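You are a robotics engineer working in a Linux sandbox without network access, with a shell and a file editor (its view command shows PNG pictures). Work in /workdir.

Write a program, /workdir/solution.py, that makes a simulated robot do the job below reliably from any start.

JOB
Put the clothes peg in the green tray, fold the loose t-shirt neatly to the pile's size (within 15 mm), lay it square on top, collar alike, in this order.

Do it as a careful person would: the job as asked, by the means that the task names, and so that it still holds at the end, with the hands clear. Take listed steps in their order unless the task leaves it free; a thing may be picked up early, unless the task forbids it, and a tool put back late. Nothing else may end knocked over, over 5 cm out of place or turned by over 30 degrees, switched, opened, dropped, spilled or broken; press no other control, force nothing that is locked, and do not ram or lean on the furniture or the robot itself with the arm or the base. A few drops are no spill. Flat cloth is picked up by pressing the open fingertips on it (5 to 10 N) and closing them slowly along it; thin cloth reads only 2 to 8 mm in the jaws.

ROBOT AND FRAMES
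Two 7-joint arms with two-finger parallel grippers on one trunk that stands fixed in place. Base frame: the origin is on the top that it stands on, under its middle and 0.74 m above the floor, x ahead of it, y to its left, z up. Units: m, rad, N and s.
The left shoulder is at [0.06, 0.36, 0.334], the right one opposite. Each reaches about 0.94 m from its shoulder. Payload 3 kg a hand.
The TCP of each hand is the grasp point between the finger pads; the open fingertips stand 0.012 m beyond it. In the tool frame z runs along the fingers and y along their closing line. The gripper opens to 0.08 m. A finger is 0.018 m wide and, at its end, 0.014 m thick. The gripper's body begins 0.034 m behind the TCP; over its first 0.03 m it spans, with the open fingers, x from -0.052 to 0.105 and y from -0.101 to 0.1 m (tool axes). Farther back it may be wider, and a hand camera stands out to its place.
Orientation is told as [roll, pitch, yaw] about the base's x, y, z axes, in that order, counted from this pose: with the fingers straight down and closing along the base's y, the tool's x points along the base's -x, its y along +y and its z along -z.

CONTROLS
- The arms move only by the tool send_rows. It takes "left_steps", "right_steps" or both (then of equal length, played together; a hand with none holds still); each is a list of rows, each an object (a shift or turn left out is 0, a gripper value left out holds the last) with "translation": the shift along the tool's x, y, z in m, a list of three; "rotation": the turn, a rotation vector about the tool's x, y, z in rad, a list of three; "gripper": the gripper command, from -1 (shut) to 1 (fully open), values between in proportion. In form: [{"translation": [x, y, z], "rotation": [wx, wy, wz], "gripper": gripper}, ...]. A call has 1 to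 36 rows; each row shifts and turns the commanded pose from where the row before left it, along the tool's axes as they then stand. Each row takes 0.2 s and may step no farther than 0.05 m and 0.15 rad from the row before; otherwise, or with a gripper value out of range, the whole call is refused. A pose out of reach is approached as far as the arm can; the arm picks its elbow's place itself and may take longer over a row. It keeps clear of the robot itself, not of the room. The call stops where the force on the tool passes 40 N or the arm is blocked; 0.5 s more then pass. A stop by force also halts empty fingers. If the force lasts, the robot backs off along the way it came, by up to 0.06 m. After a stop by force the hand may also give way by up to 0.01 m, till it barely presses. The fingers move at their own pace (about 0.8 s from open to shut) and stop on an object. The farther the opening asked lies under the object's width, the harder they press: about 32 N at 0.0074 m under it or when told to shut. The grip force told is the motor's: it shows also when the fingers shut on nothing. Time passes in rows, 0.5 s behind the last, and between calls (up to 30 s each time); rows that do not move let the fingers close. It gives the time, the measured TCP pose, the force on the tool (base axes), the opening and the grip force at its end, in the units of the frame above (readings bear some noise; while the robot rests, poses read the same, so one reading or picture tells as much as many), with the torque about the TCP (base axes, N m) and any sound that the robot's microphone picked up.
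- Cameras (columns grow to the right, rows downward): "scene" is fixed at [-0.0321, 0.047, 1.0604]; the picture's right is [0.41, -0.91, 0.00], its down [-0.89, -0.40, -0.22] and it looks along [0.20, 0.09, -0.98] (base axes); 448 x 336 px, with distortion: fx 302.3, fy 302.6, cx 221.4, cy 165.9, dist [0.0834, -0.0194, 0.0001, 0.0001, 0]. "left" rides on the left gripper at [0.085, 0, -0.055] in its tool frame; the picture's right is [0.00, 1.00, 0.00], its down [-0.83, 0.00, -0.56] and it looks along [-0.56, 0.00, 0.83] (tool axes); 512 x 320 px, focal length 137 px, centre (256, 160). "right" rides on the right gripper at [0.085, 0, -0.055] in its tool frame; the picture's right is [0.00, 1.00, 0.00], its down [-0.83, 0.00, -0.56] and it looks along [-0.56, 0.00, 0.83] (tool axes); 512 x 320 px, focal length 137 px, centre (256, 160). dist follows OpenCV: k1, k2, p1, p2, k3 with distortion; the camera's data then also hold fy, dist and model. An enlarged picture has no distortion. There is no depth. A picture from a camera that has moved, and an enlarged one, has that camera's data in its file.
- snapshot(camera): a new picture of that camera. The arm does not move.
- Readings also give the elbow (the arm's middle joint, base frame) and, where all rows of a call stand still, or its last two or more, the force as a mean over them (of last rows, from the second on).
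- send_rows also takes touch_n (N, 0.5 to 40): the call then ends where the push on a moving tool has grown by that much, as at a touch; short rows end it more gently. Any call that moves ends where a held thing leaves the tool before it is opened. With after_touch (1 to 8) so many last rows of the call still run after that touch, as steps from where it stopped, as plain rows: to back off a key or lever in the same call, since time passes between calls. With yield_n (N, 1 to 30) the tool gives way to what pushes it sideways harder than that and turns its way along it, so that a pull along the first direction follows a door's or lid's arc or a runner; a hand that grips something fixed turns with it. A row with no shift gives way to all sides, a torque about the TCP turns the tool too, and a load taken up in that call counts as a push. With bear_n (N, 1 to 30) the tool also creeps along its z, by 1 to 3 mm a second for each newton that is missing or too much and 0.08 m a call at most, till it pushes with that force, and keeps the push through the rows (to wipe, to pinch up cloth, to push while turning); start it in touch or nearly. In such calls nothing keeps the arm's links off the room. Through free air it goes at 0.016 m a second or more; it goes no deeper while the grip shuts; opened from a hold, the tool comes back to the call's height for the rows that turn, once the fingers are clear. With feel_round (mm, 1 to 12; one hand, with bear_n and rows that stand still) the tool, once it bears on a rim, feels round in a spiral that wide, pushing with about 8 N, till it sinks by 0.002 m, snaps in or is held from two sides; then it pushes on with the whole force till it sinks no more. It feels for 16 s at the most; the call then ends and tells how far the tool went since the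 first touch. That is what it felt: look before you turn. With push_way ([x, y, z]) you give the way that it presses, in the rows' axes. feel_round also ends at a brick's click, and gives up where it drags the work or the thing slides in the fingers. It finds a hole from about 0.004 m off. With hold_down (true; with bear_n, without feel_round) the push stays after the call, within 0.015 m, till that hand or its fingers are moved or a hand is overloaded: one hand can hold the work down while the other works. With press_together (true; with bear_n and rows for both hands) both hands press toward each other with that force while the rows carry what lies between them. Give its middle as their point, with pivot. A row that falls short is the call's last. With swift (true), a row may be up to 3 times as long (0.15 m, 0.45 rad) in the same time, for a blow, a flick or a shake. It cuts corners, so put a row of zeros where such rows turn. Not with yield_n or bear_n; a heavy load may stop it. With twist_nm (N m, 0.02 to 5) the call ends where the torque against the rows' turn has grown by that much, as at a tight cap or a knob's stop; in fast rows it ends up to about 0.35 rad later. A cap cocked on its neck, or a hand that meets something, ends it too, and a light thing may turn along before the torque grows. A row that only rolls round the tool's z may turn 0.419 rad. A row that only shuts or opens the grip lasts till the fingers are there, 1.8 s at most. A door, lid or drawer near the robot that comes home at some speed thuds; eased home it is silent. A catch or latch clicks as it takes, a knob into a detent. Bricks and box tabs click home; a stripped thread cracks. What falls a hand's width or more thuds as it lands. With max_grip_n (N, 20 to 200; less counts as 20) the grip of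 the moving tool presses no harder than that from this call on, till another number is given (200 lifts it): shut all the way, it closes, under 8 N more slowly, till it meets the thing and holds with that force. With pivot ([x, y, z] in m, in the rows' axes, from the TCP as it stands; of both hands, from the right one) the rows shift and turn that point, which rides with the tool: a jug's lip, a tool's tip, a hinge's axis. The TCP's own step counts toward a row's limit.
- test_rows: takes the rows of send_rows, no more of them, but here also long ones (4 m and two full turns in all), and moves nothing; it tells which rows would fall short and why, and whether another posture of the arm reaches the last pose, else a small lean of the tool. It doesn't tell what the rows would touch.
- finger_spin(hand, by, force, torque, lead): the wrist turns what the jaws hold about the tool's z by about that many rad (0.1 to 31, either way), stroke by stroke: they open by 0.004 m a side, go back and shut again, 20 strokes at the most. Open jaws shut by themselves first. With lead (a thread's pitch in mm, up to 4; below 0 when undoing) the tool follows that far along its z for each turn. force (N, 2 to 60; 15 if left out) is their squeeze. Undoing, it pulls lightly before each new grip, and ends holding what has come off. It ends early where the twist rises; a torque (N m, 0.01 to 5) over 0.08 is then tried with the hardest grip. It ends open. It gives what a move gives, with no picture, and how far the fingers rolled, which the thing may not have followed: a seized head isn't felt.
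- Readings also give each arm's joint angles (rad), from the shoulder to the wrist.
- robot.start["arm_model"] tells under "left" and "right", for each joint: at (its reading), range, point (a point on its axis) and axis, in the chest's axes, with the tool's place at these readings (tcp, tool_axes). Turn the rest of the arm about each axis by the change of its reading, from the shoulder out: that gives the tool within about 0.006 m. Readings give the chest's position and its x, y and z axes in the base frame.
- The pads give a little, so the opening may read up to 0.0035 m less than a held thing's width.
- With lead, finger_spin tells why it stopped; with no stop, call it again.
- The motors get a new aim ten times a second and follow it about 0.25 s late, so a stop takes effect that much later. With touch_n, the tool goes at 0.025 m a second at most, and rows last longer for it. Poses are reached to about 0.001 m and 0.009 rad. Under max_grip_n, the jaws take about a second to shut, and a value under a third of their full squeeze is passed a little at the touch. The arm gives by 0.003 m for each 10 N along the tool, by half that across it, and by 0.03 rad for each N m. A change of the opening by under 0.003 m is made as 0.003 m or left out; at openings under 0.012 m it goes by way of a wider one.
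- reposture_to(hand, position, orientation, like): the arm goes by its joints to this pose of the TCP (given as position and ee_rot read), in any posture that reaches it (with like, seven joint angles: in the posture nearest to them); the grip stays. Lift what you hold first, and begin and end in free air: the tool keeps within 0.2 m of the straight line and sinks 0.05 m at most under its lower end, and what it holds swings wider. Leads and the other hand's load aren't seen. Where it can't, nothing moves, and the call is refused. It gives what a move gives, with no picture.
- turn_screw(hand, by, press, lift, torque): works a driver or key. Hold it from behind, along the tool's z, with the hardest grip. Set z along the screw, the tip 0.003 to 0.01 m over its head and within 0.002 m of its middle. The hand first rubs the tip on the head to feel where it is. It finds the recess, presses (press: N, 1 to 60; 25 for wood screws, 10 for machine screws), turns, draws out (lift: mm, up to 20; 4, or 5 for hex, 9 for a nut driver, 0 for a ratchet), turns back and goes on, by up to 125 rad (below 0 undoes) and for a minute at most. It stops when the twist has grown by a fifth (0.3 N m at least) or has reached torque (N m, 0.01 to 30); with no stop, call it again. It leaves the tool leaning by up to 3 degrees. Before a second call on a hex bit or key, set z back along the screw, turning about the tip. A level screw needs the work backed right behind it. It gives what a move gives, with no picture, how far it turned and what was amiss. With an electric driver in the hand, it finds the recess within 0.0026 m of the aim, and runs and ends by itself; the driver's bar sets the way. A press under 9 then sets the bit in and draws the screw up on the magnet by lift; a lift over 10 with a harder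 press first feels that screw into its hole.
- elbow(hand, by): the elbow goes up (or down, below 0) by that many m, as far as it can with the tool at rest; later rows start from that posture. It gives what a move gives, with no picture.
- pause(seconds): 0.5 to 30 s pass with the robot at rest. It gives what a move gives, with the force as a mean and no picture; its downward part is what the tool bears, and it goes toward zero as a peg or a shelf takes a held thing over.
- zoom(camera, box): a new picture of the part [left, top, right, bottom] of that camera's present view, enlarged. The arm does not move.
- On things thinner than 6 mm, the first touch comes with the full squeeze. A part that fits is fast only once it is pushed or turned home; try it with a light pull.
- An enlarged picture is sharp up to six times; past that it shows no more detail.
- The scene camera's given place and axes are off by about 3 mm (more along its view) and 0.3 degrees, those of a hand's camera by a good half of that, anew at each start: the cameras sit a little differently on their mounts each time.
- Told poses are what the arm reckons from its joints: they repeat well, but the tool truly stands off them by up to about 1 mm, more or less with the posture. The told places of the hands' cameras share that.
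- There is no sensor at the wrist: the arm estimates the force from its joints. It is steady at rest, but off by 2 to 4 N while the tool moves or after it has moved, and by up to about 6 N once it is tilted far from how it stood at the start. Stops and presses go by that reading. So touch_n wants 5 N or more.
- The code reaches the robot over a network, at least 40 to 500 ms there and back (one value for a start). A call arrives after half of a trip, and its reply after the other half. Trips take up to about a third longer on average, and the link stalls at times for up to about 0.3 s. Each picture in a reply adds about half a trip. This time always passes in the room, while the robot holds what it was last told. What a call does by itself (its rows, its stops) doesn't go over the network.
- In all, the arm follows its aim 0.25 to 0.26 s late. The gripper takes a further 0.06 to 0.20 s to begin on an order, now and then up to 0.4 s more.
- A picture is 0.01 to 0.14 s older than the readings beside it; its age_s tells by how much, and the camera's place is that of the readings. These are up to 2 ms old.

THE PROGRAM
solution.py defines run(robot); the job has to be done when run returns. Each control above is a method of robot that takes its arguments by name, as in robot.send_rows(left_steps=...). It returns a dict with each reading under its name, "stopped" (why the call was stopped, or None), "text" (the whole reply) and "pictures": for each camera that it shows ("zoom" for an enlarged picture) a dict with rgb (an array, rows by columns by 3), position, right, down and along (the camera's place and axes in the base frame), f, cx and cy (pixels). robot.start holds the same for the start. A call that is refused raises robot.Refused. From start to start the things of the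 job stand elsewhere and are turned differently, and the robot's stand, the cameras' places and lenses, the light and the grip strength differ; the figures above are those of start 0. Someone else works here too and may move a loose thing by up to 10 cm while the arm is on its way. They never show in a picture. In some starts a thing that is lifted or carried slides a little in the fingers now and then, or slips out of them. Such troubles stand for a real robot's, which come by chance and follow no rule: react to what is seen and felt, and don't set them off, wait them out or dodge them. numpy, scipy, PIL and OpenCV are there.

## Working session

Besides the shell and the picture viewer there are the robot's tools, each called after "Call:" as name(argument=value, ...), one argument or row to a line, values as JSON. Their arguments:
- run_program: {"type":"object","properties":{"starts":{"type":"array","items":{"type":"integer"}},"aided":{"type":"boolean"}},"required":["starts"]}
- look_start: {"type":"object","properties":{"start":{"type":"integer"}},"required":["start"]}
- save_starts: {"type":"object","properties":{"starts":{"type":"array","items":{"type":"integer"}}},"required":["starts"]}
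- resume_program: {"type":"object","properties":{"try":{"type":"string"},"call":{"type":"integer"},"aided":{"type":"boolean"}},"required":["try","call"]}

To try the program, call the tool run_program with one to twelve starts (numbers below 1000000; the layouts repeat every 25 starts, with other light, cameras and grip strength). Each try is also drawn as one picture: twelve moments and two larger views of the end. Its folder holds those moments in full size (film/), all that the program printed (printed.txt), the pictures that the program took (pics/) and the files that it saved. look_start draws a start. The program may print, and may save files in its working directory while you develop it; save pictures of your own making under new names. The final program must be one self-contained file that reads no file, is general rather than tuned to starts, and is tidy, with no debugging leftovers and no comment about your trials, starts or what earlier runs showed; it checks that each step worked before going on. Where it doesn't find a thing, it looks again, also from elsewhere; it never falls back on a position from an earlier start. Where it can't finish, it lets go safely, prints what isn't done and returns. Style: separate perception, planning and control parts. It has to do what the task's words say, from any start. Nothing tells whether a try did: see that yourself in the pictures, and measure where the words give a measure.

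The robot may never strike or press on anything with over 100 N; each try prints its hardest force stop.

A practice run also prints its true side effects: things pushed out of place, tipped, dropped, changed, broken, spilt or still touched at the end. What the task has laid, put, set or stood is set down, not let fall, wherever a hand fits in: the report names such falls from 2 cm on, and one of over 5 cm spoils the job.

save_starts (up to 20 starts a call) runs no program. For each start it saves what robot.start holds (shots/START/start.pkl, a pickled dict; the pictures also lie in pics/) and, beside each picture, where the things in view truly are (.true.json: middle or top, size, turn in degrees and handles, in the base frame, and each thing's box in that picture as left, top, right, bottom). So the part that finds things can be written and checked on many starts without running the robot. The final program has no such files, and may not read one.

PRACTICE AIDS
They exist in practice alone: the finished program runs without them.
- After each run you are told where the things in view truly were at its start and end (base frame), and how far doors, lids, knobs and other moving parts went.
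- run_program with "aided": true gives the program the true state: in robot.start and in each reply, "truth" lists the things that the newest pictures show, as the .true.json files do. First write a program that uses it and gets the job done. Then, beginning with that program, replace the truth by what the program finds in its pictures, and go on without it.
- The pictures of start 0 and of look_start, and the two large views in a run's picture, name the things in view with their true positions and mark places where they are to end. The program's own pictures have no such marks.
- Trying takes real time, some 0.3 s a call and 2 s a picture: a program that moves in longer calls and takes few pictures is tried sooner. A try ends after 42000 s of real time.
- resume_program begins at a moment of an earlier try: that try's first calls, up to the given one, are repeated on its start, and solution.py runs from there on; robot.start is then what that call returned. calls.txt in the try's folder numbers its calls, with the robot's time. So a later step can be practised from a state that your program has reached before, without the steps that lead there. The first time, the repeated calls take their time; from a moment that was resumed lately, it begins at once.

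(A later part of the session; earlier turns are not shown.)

View /tmp/t.png

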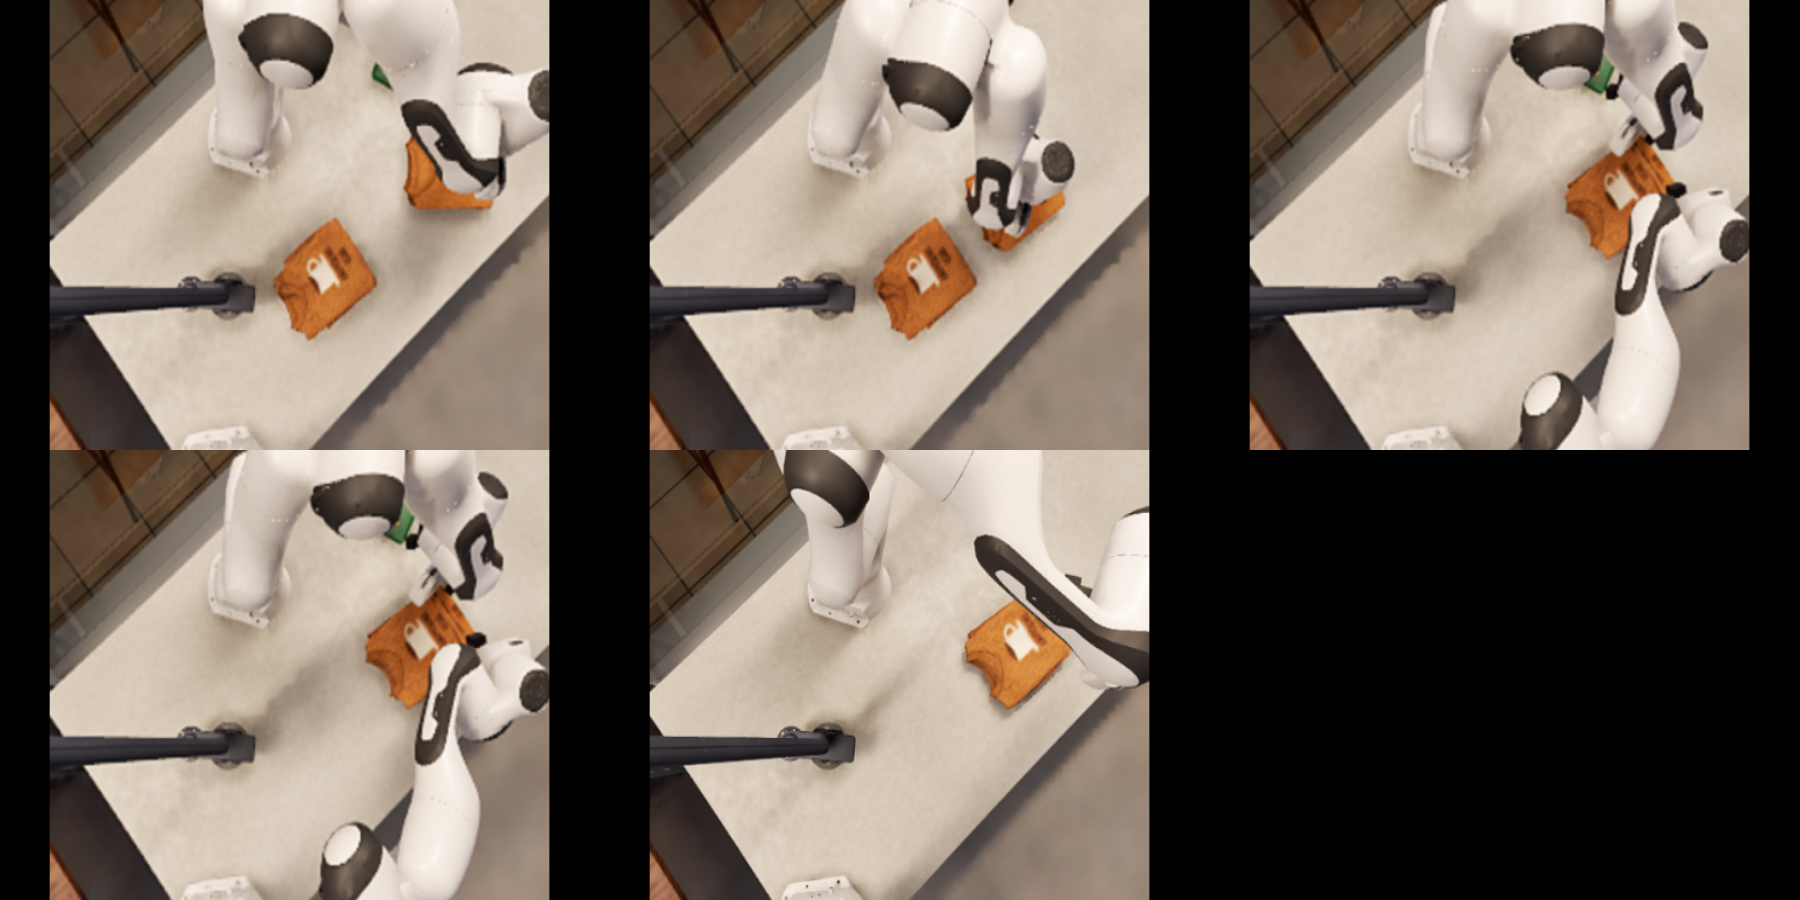

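```bash
cd /workdir; ls; wc -l src/*; cat dev/x3.py; cat dev/hooks.py
```

```text
__pycache__
dev
old
pics
runs
shots
solution.py
src
start0
   102 src/10_geom.py
   231 src/20_see.py
   179 src/30_cloth.py
   348 src/40_arm.py
   569 src/50_plan.py
   263 src/60_control.py
   369 src/70_job.py
  2061 total
_call=Hands.call
def shots(s):
    for c in HANDS: _call(s,'snapshot',camera=c)
def _cc(s,control,**k):
    r=_call(s,control,**k)
    if control=='pause' and k['seconds']>1: shots(s); STATE['stacking']=True
    return r
Hands.call=_cc
_lg=Hands.let_go
def _l(s,*a):
    if STATE.pop('stacking',0): shots(s)
    _lg(s,*a)
Hands.let_go=_l

STRIPS={50:158,52:186,56:173,59:162,65:144,53:145,57:177}
def shoulder_moves(shape,length):
    neck,off=shape.neck(); line=neck-length-0.012; moves=[]; lower=shape.middle(0.015,0.1).mean(); upper=(off+shape.middle(neck-0.08,neck-0.04).mean())/2
    for half in CROSS_GRIPS:
        arcs=[]
        for c in (half,-half):
            a=neck-0.035; g,e=shape.at(a,upper+c),shape.at(2*line-a,c)
            arcs.append([pose(g+k*(e-g),z,shape.frame.angle+math.pi/2) for k,z in ((0,PINCH_HEIGHT),(0.2,0.11),(0.55,0.18),(0.85,0.125),(1,0.032))])
        moves+=fold_moves(arcs,0.0,-0.03*direction(shape.frame.angle))
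    return moves
def slide_moves(shape,pile,inset=EDGE_INSET):
    moves=[]; inward=direction(shape.frame.angle)
    for side in (1,-1):
        across=side*max(shape.width(0.02,0.05).mean()/2-0.016,0.07)
        bars=[bar_in(shape.frame,inset,across,0.0162),bar_in(shape.frame,inset+0.02,across,0.08)]+[bar_in(pile,a,across,pile.height+z) for a,z in ((0.115,0.06),(-0.06,0.045),(0.012-pile.size[0]/2,0.027))]
        paths=paths_of(bars)
        for path in paths.values(): path[-1][3]=LAST_ROLL*math.sin(pile.angle-path[-1][5])
        moves.append(Move(paths,[PINCHING]+[LEANING]*4,step=0.025,inward=inward,thickness=0.0,release=0.03,wipe=-0.02*direction(pile.angle),twist=0.4))
    return moves
def experiment(job):
    job.finish=lambda:None
    n=STRIPS[startno()]; restore(job,f'/workdir/runs/052_start{startno()}',n)
    cloth=job.see_shirt(0.26,0.008); t=STATE['truth']; hem=np.mean(t['own_corners'][:2],0)[:2]
    strip=Shape(cloth.outline,hem,heading(np.array(t['neck'][:2])-hem)).centred(0.03,0.36)
    STATE['stacking']=True
    package=job.fold(strip,shoulder_moves(strip,0.235),(0.08,0),0.2,0.014)
    package=Shape(package.outline,package.at(np.median(package.end(1,-0.07,0.07)),0),package.frame.angle+math.pi).centred(0.03,0.17); measure(package,'shape')
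    pile=job.room.pile; goal=Box(package.at(-0.05-0.115,0),package.frame.angle,pile.size,pile.height); gap=box_around(package.outline).gap
    job.drag_pile(Box((pile.centre+goal.centre)/2,pile.angle+wrap(goal.angle-pile.angle)/2,pile.size,pile.height),gap); job.drag_pile(goal,gap)
    STATE['stacking']=True
    job.hands.handle(2*slide_moves(package,job.room.pile))
    stack_fault(job.hands.look(job.room.pile.centre,0.26),job.room.pile)


# ---- dev hooks
import os, sys, time, pickle, traceback, copy
CAP=125; LOG=open('log.txt','w'); CALLS=open('calllog.txt','w'); T0=time.time(); STATE={'n':0,'truth':None,'looks':[]}
np.set_printoptions(precision=3,suppress=True,linewidth=200)
def startno(): return int(os.getcwd().split('start')[-1].split('_')[0])
def log(*a):
    for f in (LOG,CALLS): print(f"[{STATE['n']} {(time.time()-T0)/60:.0f}m]",*a,file=f,flush=True)
def truth_of(r,name):
    return [t for t in (r.get('truth') or []) if isinstance(t,dict) and t.get('name')==name]
class LogRobot:
    def __init__(s,r): s.r=r; s.start=r.start; s.Refused=r.Refused; s.t=time.process_time()
    def __getattr__(s,name):
        def call(**k):
            if time.time()-T0>60*CAP: raise TimeoutError
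            t=time.time(); cpu=time.process_time()-s.t
            try: r=getattr(s.r,name)(**k)
            except s.r.Refused as e:
                log(f'{name} REFUSED {str(e)[:200]}'); s.t=time.process_time(); raise
            STATE['n']+=1; s.t=time.process_time(); n=len(k.get('left_steps') or k.get('right_steps') or [])
            w=lambda *a:print(*a,file=CALLS,flush=True)
            w(f'#{STATE["n"]} {name} {k.get("hand") or k.get("camera") or n} cpu {cpu:.1f} real {time.time()-t:.1f}s t={r.get("time_s")}')
            if r.get('stopped'): log('STOPPED',name,r['stopped'])
            if 'left_position' in r:
                for h in HANDS:
                    if h==k.get('hand') or h+'_steps' in k: w(f'    {h} p={r.get(h+"_position")} rot={r.get(h+"_ee_rot")} F={r.get(h+"_force")} w={r.get(h+"_gripper_width")} g={r.get(h+"_grasp_force")} J={r[h+"_joint angles"]}')
            extra=[l for l in r['text'].split('\n') if l and not l.startswith(('left_','right_','time_s','chest','left joints','right joints','taken','stops so far')) and 'times; it has' not in l]
            if extra: w('    TEXT',' | '.join(extra)[:400])
            for c in sorted(truth_of(r,'folded orange t-shirt'),key=lambda c:c['centre'][2])[-1:]:
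                if c['centre'][2]>0.02: STATE['tp']=c
            for c in truth_of(r,'orange t-shirt')[:1]:
                STATE['truth']=c
                if name=='zoom': w('    TRUTH',c)
            return r
        return call
def brief(x):
    if isinstance(x,Box): return f'Box({x.centre},{math.degrees(x.angle):.0f},{x.size})'
    if isinstance(x,Cloth): return f'Cloth({x.centre},area {x.size:.3f},print {x.shows_print},whole {x.whole})'
    if isinstance(x,Shape): return f'Shape({brief(x.frame)})'
    if isinstance(x,Corner): return f'Corner({x.point},{x.angle:.1f})'
    if isinstance(x,(list,tuple)): return '('+','.join(map(brief,x[:4]))+')'
    if isinstance(x,dict) or callable(x) or isinstance(x,(Job,Hands,Room)) or hasattr(x,'__next__'): return ''
    if isinstance(x,Move): return 'Move'
    return f'{x:.3f}' if isinstance(x,float) else str(x)
def traced(f,enter=True):
    def g(*a,**k):
        if enter: log('>',f.__name__,*map(brief,a))
        try: r=f(*a,**k)
        except Trouble as e: log('!',f.__name__,e); raise
        if r is not None or not enter: log('<',f.__name__,brief(r))
        return r
    return g
for _n in 'carry_peg drag_pile hang_and_spread spread_by lay_by_hem fold_and_stack take_off_pile'.split(): setattr(Job,_n,traced(getattr(Job,_n)))
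for _n in 'see_pile peg_is_in_tray peg_in lay_flat'.split(): setattr(Job,_n,traced(getattr(Job,_n),False))
Hands.set_down=traced(Hands.set_down); Workplace.rehearsed=traced(Workplace.rehearsed,False)
for _n in 'parking_place stacking_place strip_fault package_fault stack_fault'.split(): globals()[_n]=traced(globals()[_n],False)
_find_cloth=find_cloth
def find_cloth(picture,spot,room,z=0.004):
    c=_find_cloth(picture,spot,room,z); job=STATE['job']
    STATE['looks'].append(dict(n=STATE['n'],spot=spot,z=z,truth=STATE['truth'],boxes={k:vars(getattr(room,k)).copy() for k in ('table','pile','pile_home','tray')},others=[vars(b) for b in room.others],work_spot=job.work_spot,stage=sys._getframe(2).f_code.co_name))
    pickle.dump(STATE['looks'],open('looks.pkl','wb')); log('cloth',brief(c),'hem',c and brief(c.hem()))
    return c
_flat=lies_flat
def lies_flat(s,t):
    r=_flat(s,t); log('flat?',r,brief(s),'neck',np.array(s.neck()),'sides',np.array([[sd*s.edge(sd,*p).mean() for p in ((0.03,0.1),(0.1,0.2),(0.27,0.34))] for sd in (1,-1)]).ravel()); return r
_route=ArmPlanner.route; _choose=ArmPlanner.choose
def why(s,joints,route):
    sp=s.rehearse(joints,{h:cut(p[None],steps_needed(route.values(),0.07,0.35)) for h,p in route.items()})[0]
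    names=['wall','foot','pole','obase','base','low','under','limit']
    for t,n in zip(s.room.things(),['pile','tray']+['sign']*9): names+=[n]*(1+(t.height>0.08))
    names=[h[0]+'.'+n for h in [h for h in joints if h not in route]+list(route) if h in route for n in names+['reach']]+['arms']
    at=np.cumsum(steps_needed(route.values(),0.07,0.35))
    return ' '.join(f'{names[i]}@{np.searchsorted(at,sp[:,i].argmin())+1}/{len(at)}:{sp[:,i].min():.3f}' for i in np.argsort(sp.min(0))[:2] if sp[:,i].min()<0.008)
def _r(s,joints,*a,**k):
    r=_route(s,joints,*a,**k); STATE.setdefault('sp',[]).append(round(r[1],3))
    if r[1]<0.008: print('    route',sys._getframe(1).f_code.co_name,why(s,joints,r[0]),file=CALLS)
    return r
def _c(s,*a,**k):
    STATE['sp']=[]
    try: r=_choose(s,*a,**k)
    except Trouble: log('choose FAILED',STATE['sp']); raise
    log('choose',STATE['sp'][-6:],len(STATE['sp']),{h:(p[1,:2].round(3).tolist(),p[-2,:2].round(3).tolist()) for h,p in r[1].items()}); return r
ArmPlanner.route=_r; ArmPlanner.choose=_c
_shut=Hands.shut
def _s(s,hands,*a):
    r=_shut(s,hands,*a); log('shut',{h:f'{s.opening(h)*1e4:.0f}/{s.force(h)[2]:.0f}N' for h in hands}); return r
Hands.shut=_s
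def restore(job,path,n):
    L=[l for l in pickle.load(open(path+'/looks.pkl','rb')) if l['n']<=n][-1]; b={k:Box(**v) for k,v in L['boxes'].items()}
    room=job.planner.room=Room(b['table'],b['pile_home'],b['tray'],[Box(**v) for v in L['others']]); room.pile=b['pile']
    job.work_spot=L['work_spot']; job.shirt_spot=L['spot']; STATE['n']=n
def run(robot):
    if 'arm_model' not in robot.start: robot.start['arm_model']=pickle.load(open(f'/workdir/shots/{startno()%25}/start.pkl','rb'))['arm_model']
    robot=LogRobot(robot); job=STATE['job']=Job(robot)
    try: experiment(job)
    except (Trouble,robot.Refused) as e: log('GAVE UP',e); print('Not done',job.undone,e)
    except Exception: log(traceback.format_exc()); print('CRASH'); return
    job.finish(); log('END')
def experiment(job): job.do()
_move=Hands.move
def _m(s,paths,slack,**k):
    try: return _move(s,paths,slack,**k)
    except NoRoom:
        P={h:np.array([s.pose(h),*p]) for h,p in paths.items()}; c=steps_needed(P.values(),0.07,0.35)
        sp=s.planner.rehearse(s.joints(),{h:cut(p[None],c) for h,p in P.items()})[0]; log('NOROOM',sp.min(0),sp.argmin(0),P); raise
Hands.move=_m
_transit=ArmPlanner.transit
def _t(s,joints,goals,barred,least):
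    r=_transit(s,joints,goals,barred,least)
    if r is None:
        log('TRANSIT',least,{h:s.arms[h].pose_at(q) for h,q in joints.items()},{h:s.arms[h].pose_at(q) for h,q in goals.items()},len(barred)); pickle.dump((joints,goals),open('transit.pkl','wb'))
    return r
ArmPlanner.transit=_t
def measure(shape,tag):
    n=shape.neck(); mm=lambda a:(np.array(a)*1000).round().astype(int)
    log(tag,brief(shape),'neck',mm(n),'ends',mm(shape.end(-1,-0.07,0.07)[::2]),mm(shape.end(1,-0.07,0.07)[::2]),'edges',mm(shape.edge(1,0.02,n[0]-0.04)),mm(shape.edge(-1,0.02,n[0]-0.04)))
    t=STATE['truth']
    if t: log('  truth',mm(shape.frame.local(np.array(t['own_corners']+[t['neck']])[:,:2])).tolist(),'rect',mm(shape.frame.local(np.array(t['corners'])[:,:2])).tolist(),t['top_z'],t['lies_open'])
def on_pile(job,pile):
    pic=job.hands.look(pile.centre,0.18); t=STATE['truth']; mm=lambda a:(np.array(a)*1000).round().astype(int)
    if t: log('  final',mm(pile.local(np.array(t['own_corners']+[t['neck']])[:,:2])).tolist(),'rect',mm(pile.local(np.array(t['corners'])[:,:2])).tolist(),t['top_z'],t['lies_open'])
_see=Job.fold
def _ss(s,*a):
    r=_see(s,*a)
    try: measure(r,'shape')
    except Exception as e: log('measure',e)
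    return r
Job.fold=_ss
_sf=stack_fault
def true_pile(pile):
    c=STATE.get('tp')
    return Box(c['centre'][:2],pile.angle+wrap(math.radians(c['yaw'])-pile.angle,math.pi/2),(0.229,0.189),0.042) if c else pile
def stack_fault(pic,pile):
    t=STATE['truth']; tp=true_pile(pile); mm=lambda a:(np.array(a)*1000).round().astype(int); STATE['looks'].append({**STATE['looks'][-1],'n':STATE['n'],'truth':t,'stage':'stack','spot':pile.centre,'z':0.056,'true_pile':vars(tp).copy(),'boxes':{**STATE['looks'][-1]['boxes'],'pile':vars(pile).copy()}}); pickle.dump(STATE['looks'],open('looks.pkl','wb'))
    if t: log('  final',mm(tp.local(np.array(t['own_corners']+[t['neck']])[:,:2])).tolist(),'z',mm(t['neck'][2]),'rect',mm(tp.local(np.array(t['corners'])[:,:2])).tolist(),t['top_z'],t['lies_open'],'pile err',mm(tp.local(pile.centre)),round(math.degrees(pile.angle-tp.angle),1))
    return _sf(pic,pile)
def peek(job,hand,spot,offset,z,yaw,r=0.08):
    p=pose(np.array(spot)+offset,z,yaw); job.hands.rise(); job.hands.go_to({OTHER[hand]:job.planner.park(OTHER[hand],np.array(spot)),hand:job.planner.arms[hand].posture(p)})
    return job.hands.picture(hand,np.array(spot),r)
def use_true_room(job):
    sys.path.insert(0,'/workdir/dev'); from truthroom import truth_room
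    r=truth_room(startno()); a=heading(r['along'])
    table=Box(r['along']*(r['s0']+r['s1'])/2+r['back']*(r['front_t']+r['back_t']+0.015)/2,a,(r['s1']-r['s0'],r['back_t']+0.015-r['front_t']))
    job.planner.room=Room(table,Box(r['pile']['centre'][:2],math.radians(r['pile']['yaw']+90),(0.229,0.189),0.042),Box(r['tray']['centre'][:2],math.radians(r['tray']['yaw']),(0.13,0.10),0.028),[Box(r['sign'],a,(0.21,0.117),0.134)])
    job.work_spot=job.shirt_spot=np.array(r['heap']['centre'][:2])
```

```bash
cd /workdir; cat src/70_job.py
```

```text
# ================================================================ the job

LOAD_HEIGHT = 0.03


class Job:
    def __init__(self, robot):
        chest = np.array(robot.start["chest position"])
        self.planner = ArmPlanner({hand: Arm(hand, robot.start["arm_model"][hand], chest) for hand in HANDS}, None)
        self.robot, self.hands = robot, Hands(robot, self.planner)
        self.undone = ["put the peg in the tray", "fold the t-shirt neatly and lay it on the pile"]
        self.shirt_spot = self.work_spot = self.workplace = self.held = None
        self.load = 0.0

    @property
    def room(self):
        return self.planner.room

    def do(self):
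        self.survey()
        self.put_peg_in_tray()
        del self.undone[0]
        for tolerance in (0.012, 0.013, 0.015, 0.025):
            if self.load:
                self.attempt(self.take_off_pile)
            self.make_room()
            if self.attempt(self.fold_and_stack, self.lay_flat(), tolerance):
                del self.undone[0]
                return
        raise Trouble("the t-shirt did not come out neat")

    def attempt(self, step, *arguments):
        """Runs a step. If it goes wrong, sets down what is held and returns None."""
        try:
            return step(*arguments)
        except Trouble:
            self.hands.set_down(self.work_spot)
            return None

    # ---------------------------------------------------------------- finding things

    def look_round(self):
        """Pictures to all sides, taken by rolling the wrists where they are."""
        pictures = []
        for hand, roll in itertools.product(HANDS, (1.3, -0.8, -2.85)):
            if self.hands.reposture(hand, np.r_[self.hands.joints()[hand][:6], roll]):
                pictures.append(self.hands.call("snapshot", camera=hand)["pictures"][hand])
        return pictures

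    def search_spots(self):
        """Places from which the table in reach can be searched."""
        spots = area_points(Box(self.room.table.centre, self.room.table.angle, self.room.table.size - 0.4), 0.3)
        spots = spots[np.max([self.room.ease(hand, spots) for hand in HANDS], 0) > -0.05]
        return list(spots[np.argsort(dist(spots, (0.35, 0.0)))])

    def survey(self):
        pictures = list(self.robot.start["pictures"].values()) + self.look_round()
        further = None
        while True:
            survey = Survey(pictures)
            table = survey.table()
            tray_spot, spots = survey.tray_spot(table), survey.cloth_spots(table)
            rough = Box(np.mean(spots or [WORK_AREA.centre], 0), 0.0, (0.2, 0.2), PILE_HEIGHT)
            self.planner.room = Room(table, rough, rough, [])
            if tray_spot is not None and len(spots) == 2 and self.identify(table, tray_spot, spots, pictures):
                return
            further = self.search_spots() if further is None else further
            if not further:
                raise Trouble("the tray, the pile and the loose t-shirt were not all found")
            pictures.append(self.hands.look(further.pop(0), 0.4))

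    def identify(self, table, tray_spot, spots, pictures):
        """Looks closely at the tray and at the two patches of cloth, of which the squarer one is the pile."""
        pictures += [self.hands.look(spot, 0.26) for spot in (*spots, tray_spot)]
        tray = find_tray(pictures[-1], tray_spot)
        boxes = [find_pile(picture, spot) for picture, spot in zip(pictures[-3:], spots)]
        which = int(boxes[1][1] > boxes[0][1])
        pile, fill = boxes[which]
        if tray is None or fill < 0.83:
            return False
        self.shirt_spot = spots[1 - which]
        known = [tray, pile, around(self.shirt_spot, 0.22)]
        self.planner.room = Room(table, pile, tray, Survey(pictures).other_things(table, known))
        self.work_spot = spread_places(self.room, 1, False).best()[0][0].world([0.16, 0])
        return True

    def see_shirt(self, radius=0.31, z=0.004):
        """The loose shirt, whole if that can be."""
        cloth, spots = None, [self.shirt_spot, *self.search_spots()]
        for tries in range(len(spots)):
            spot = cloth.centre if cloth else spots[tries]
            cloth = find_cloth(self.hands.look(spot, radius + 0.04 * tries), spot, self.room, z)
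            if cloth and (cloth.whole or tries >= 2):
                self.shirt_spot = cloth.centre
                return cloth
        raise Trouble("the loose t-shirt was not found")

    def see_pile(self, spot):
        """Finds the pile again, whose size and whose collar's end are known."""
        old = self.room.pile
        for radius in (0.22, 0.3, 0.36):
            box, fill = find_pile(self.hands.look(spot, radius), spot, PILE_HEIGHT + self.load)
            if fill > 0.75:
                self.room.pile = Box(box.centre, old.angle + wrap(box.angle - old.angle, math.pi / 2), old.size, old.height)
                return box
        raise Trouble("the pile was not found again")

    # ---------------------------------------------------------------- the peg

    def peg_in(self, picture, spot, size):
        free = lambda points: (np.minimum(self.room.fixed_gap(points), self.room.pile.gap(points)) > 0.005) & (
            self.room.table.gap(points) < -0.01)
        return find_peg(picture, around(spot, size), free)

    def peg_is_in_tray(self):
        picture = self.hands.look(self.room.tray.centre, 0.17)
        tray = self.room.tray = find_tray(picture, self.room.tray.centre) or self.room.tray
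        peg = find_peg(picture, around(tray.centre, 0.25), lambda points: tray.gap(points) < -0.01, 0.004)
        return peg is not None and tray.gap(peg.corners()).max() < 0.004

    def put_peg_in_tray(self):
        for spot in 2 * [self.shirt_spot, self.work_spot, *self.search_spots()]:
            peg = self.peg_in(self.hands.look(spot, 0.36), spot, 0.75)
            if peg and self.attempt(self.move_peg, peg) and self.peg_is_in_tray():
                return
        if not self.peg_is_in_tray():
            raise Trouble("the peg was not found or could not be moved")

    def move_peg(self, peg):
        """Carries the peg to the tray or, if no hand reaches both, to where the other hand can take it over."""
        try:
            return self.carry_peg(peg, self.room.tray)
        except NoRoom:
            self.carry_peg(peg, handover_place(self.room, self.see_shirt()))
            return False

    def carry_peg(self, peg, place):
        hands = self.hands
        for _ in range(4):
            move, route, idle = self.planner.choose(peg_moves(self.planner, peg, place), enough=0.004)
            (hand, path), aimed = next(iter(route.items())), peg
            hands.hover(route, idle)
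            picture = hands.picture(hand, aimed.centre, 0.15)
            peg = self.peg_in(picture, aimed.centre, 0.14) or self.peg_in(picture, aimed.centre, 0.32)
            if peg is None:
                return False
            if dist(peg.centre, aimed.centre) < 0.012 and abs(wrap(peg.angle - aimed.angle, math.pi)) < 0.2:
                break
        path[:4, :2] += peg.centre - aimed.centre
        if not hands.descend(route, 0.034, touch_n=12) or hands.shut({hand: 0.0}) or hands.opening(hand) > 0.025:
            hands.set_opening([hand], 0.04)
            raise Trouble("the fingers got no hold of the peg")
        hands.carry({hand: path[3:5]}, move.step)
        if place is self.room.tray:
            self.room.tray = find_tray(hands.picture(hand, place.centre, 0.2), place.centre) or place
            path[4:, :2] += self.room.tray.centre - place.centre
            path[4:, 5] += np.clip(wrap(self.room.tray.angle - place.angle, math.pi), -0.5, 0.5)
        hands.carry({hand: [raised(path[5], path[5, 2] + 0.04)]}, move.step)
        hands.play({hand: [path[5]]}, step=0.01, touch_n=6)
        hands.let_go(move, route)
        return True

    # ---------------------------------------------------------------- the pile

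    def drag_pile(self, goal, cloth):
        """Slides the bare pile to a place, looking after each stroke; the fingertips creep on it, so they go farther."""
        for _ in range(7):
            pile = self.room.pile
            turn = wrap(goal.angle - pile.angle)
            stops = (dist(pile.centre, goal.centre) > 0.008 or abs(turn) > 0.07) and drag_stops(self.room, goal, cloth)
            if not stops:
                return
            shift = unit(stops[0] - pile.centre) * min(dist(stops[0], pile.centre), 0.2)
            self.hands.drag(drag_moves(pile, 1.12 * shift + 0.003 * unit(shift), 1.3 * turn))
            self.see_pile(pile.centre + shift)

    def make_room(self):
        cloth = self.see_shirt(0.26)
        outside = lambda points: 0.01 - cloth.depth(points)
        self.attempt(self.drag_pile, parking_place(self.room, outside), outside)
        self.workplace = Workplace(self.planner)

    def check_pile(self):
        """Looks where the pile is. If somebody has moved it, it belongs there from now on."""
        old = self.room.pile
        self.see_pile(old.centre)
        if dist(self.room.pile.centre, old.centre) > 0.04 > dist(old.centre, self.room.pile_home.centre):
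            self.room.pile_home = self.room.pile

    def return_pile(self):
        """Pushes the pile back to where it stood, looking after each push. Returns whether it is there."""
        for _ in range(5):
            pile = self.room.pile
            if is_home(self.room, pile):
                break
            goal = (homeward_stops(self.room, pile) or [self.room.pile_home.centre])[0]
            most = 1.5 * dist(pile.centre, goal)
            self.room.pile = Box(pile.centre, pile.angle, pile.size)
            try:
                _, route, idle = self.planner.choose(push_moves(pile, goal, np.clip(wrap(self.room.pile_home.angle - pile.angle), -most, most)))
            finally:
                self.room.pile = pile
            self.hands.push(route, idle)
            self.see_pile(goal)
        return is_home(self.room, self.room.pile)

    # ---------------------------------------------------------------- spreading the shirt

    def hang_frames(self, near):
        order = sorted(HANDS, key=lambda hand: -dist(SHOULDER[hand], self.room.pile_home.centre))
        return {hand: hang_places(self.room, hand, near).best()[0][0] for hand in order}

    def hang(self, moves):
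        """Lifts the shirt with one hand and lets its end trail on the table. Returns that hand."""
        move, route = self.hands.take(moves, enough=0.0)
        (holder, path), = self.hands.refit(move, route).items()
        self.hands.carry({holder: path[:-2]}, move.step)
        return holder

    def take_off_pile(self):
        pile = self.room.pile
        grip = pose(pile.world([0.06, 0.06]), pile.height + PINCH_HEIGHT + 0.003, pile.angle)
        self.hang(hang_move(hand, grip, frame) for hand, frame in self.hang_frames(self.work_spot).items())
        self.load, self.shirt_spot = 0.0, self.work_spot
        self.hands.set_down(self.work_spot)

    def hang_and_spread(self, cloth, failures):
        """Lets the shirt hang from a corner, takes its lowest point with the other hand and lays it out between them."""
        frames = self.hang_frames(self.workplace.spreading[0][0].centre)
        corners = fresh_corners(cloth, self.held or [cloth.centre])
        holder = self.hang(hang_move(hand, pinch_pose(self.room, corner, turn), frames[hand])
                           for corner in corners[failures % len(corners):] + corners for hand in frames
                           for turn in PINCH_TURNS if self.room.ease(hand, corner.point) > -0.06)
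        spot = frames[holder].world([0.06, 0])
        tail = find_cloth(self.hands.look(spot, 0.19, holder), spot, self.room)
        if tail is None:
            raise Trouble("the t-shirt did not hang from the hand")
        held, tip = self.hands.pose(holder), tail_corner(tail, direction(frames[holder].angle))
        grips = [{holder: held, OTHER[holder]: pinch_pose(self.room, tip, turn)} for turn in PINCH_TURNS]
        self.spread(grips, dist(tip.point, held[:2]) + held[2] - 0.03, staying=self.hands.joints([holder]))
        return "hung"

    def spread(self, grips, span, **choice):
        moves = (spread_move(two, span, *place) for two in grips for place in self.workplace.spreading)
        self.note_landing(self.hands.handle(moves, **choice))

    def note_landing(self, move):
        self.shirt_spot, self.held = move.landing_spot(), [path[-1, :2] for path in move.paths.values()]

    def spread_by(self, corners):
        """Takes two corners of the lying shirt and lays it out between them."""
        pairs = sorted(itertools.permutations(corners), key=lambda two: -self.room.pair_ease(two[0].point, two[1].point))
        grips = [{hand: pinch_pose(self.room, corner, turn) for hand, corner, turn in zip(HANDS, pairs[0], turns)}
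                 for turns in itertools.product(PINCH_TURNS, repeat=2)]
        self.spread(grips, dist(corners[0].point, corners[1].point) + 0.02)
        return "spread"

    def lay_by_hem(self, hem, face_up, may_turn=True):
        """Lays the shirt face down by its hem where it can be folded."""
        inward, face = unit(left_of(hem[1] - hem[0])), -1 if face_up else 1
        try:
            move, route = self.hands.take(
                hem_move(*hem[::side * face], inward, frame, side) for frame, side in 2 * self.workplace.folding)
        except NoRoom:
            if may_turn:
                return self.lay_by_hem(*self.turn_hem(hem, inward, face_up), may_turn=False)
            raise
        self.hands.lay(move, route)
        self.note_landing(move)
        return "laid"

    def turn_hem(self, hem, inward, face_up):
        """Puts the hem down where either hand reaches either corner. Returns it, and whether the face is now up."""
        grabs = sorted((1, -1), key=lambda grab: -self.room.pair_ease(*hem[::grab]))
        options = {hem_move(*hem[::grab], inward, frame, side, RUMPLED_LENGTH): (frame, face_up == (grab == side))
                   for grab in grabs for frame, side in 2 * self.workplace.swapping}
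        move = self.hands.handle(options)
        self.note_landing(move)
        frame, face_up = options[move]
        hem = corners_near(self.see_shirt(0.25), hem_corners(frame, 1))
        if hem is None:
            raise Trouble("the hem did not stay where it was put")
        return hem, face_up

    def lay_flat(self):
        """Works the shirt till it lies flat and face down. Returns its shape."""
        done, self.held = [], None
        for _ in range(30):
            cloth = self.see_shirt()
            hem = cloth.hem()
            if hem and done[-1:] == ["laid"] and not cloth.shows_print:
                if lies_flat(spread_shape(cloth, hem), 0.012):
                    return spread_shape(cloth, hem)
                done.append("uneven")
            since = list(itertools.takewhile(lambda step: step != "hung", reversed(done)))
            if hem and since[:1] == ["uneven"] and since.count("uneven") == 2:
                done.append(self.attempt(self.spread_by, outer_corners(cloth, spread_shape(cloth, hem))))
            elif hem and len(since) < 12 and since.count(None) < 3:
                done.append(self.attempt(self.lay_by_hem, hem, cloth.shows_print))
            elif done and since in ([], ["spread"]) and cloth.size > UNFURLED_AREA:
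                done.append(self.attempt(self.spread_by, sleeve_tips(cloth, self.held)))
            else:
                done.append(self.attempt(self.hang_and_spread, cloth, since.count(None)))
        raise Trouble("the t-shirt could not be laid flat")

    # ---------------------------------------------------------------- folding and stacking

    def fold(self, shape, moves, middle, radius, z):
        """Makes a fold and measures the shirt, now round that middle. A try that left it as it was is made again."""
        for _ in range(3):
            done = self.attempt(self.hands.handle, 2 * moves)
            self.shirt_spot = shape.at(*middle)
            cloth = self.see_shirt(radius, z)
            if done:
                return Shape(cloth.outline, shape.frame.centre, shape.frame.angle)
            if np.abs(cloth.depth(shape.outline)).max() > 0.02:
                break
        raise Trouble("a fold could not be made")

    def fold_sides(self, flat, width):
        """Folds both sides of the flat shirt in, a little more at the hem. Returns the strip."""
        lines = width / 2 - np.array([0.008, -0.002])
        shape = self.fold(flat, side_fold_moves(flat, 1, lines), (SHIRT_LENGTH / 2, -0.04), 0.28, 0.004)
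        misses = np.array([shape.edge(1, *part).mean() for part in ((0.015, 0.05), (0.27, 0.36))]) - lines
        if np.abs(misses).max() > 0.025:
            raise Trouble("the first side was not folded in straight")
        moves = side_fold_moves(shape, -1, 0.7 * misses - lines)
        return self.fold(shape, moves, (SHIRT_LENGTH / 2, 0), 0.26, 0.008).centred(0.03, 0.36)

    def stack(self, package, inset):
        """Lays the folded shirt on the pile, which is first slid to where both hands reach over it."""
        self.check_pile()
        for _ in range(3):
            self.drag_pile(stacking_place(self.planner, package), box_around(package.outline).gap)
            with contextlib.suppress(NoRoom):
                self.hands.handle(4 * [stack_move(package, self.room.pile, self.room.stacking_side(), inset)])
                self.load = LOAD_HEIGHT
                return
        raise NoRoom("the hands do not reach over the pile")

    def fold_and_stack(self, flat, tolerance):
        length, width = np.minimum(self.room.pile.size, LARGEST_FOLD)
        strip = self.fold_sides(flat, width - 0.005)
        if strip_fault(strip, width) > tolerance:
            raise Trouble("the sides were not folded in neatly")
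        package = self.fold(strip, cross_fold_moves(strip, length), (0.32, 0), 0.2, 0.014).centred(0.25, 0.38)
        missing = length - 0.016 - package.neck()[0]
        if package_fault(package, length - missing, width) > tolerance or abs(missing) > 0.01 + tolerance:
            raise Trouble("the t-shirt was not folded across neatly")
        self.stack(package, EDGE_INSET + np.clip(missing, -0.004, 0.012))
        return stack_fault(self.hands.look(self.room.pile.centre, 0.24, highest=0.24), self.room.pile) < tolerance + 0.003

    def finish(self):
        """Lets go of everything and puts the pile back where it was."""
        if self.work_spot is not None:
            self.hands.set_down(self.work_spot)
            if not any(self.attempt(self.return_pile) for _ in range(2)):
                print("Not done: put the pile back in its place.")


def run(robot):
    job = Job(robot)
    try:
        job.do()
    except (Trouble, robot.Refused) as trouble:
        print(f"Not done: {', '.join(job.undone)} ({trouble}).")
    job.finish()
```

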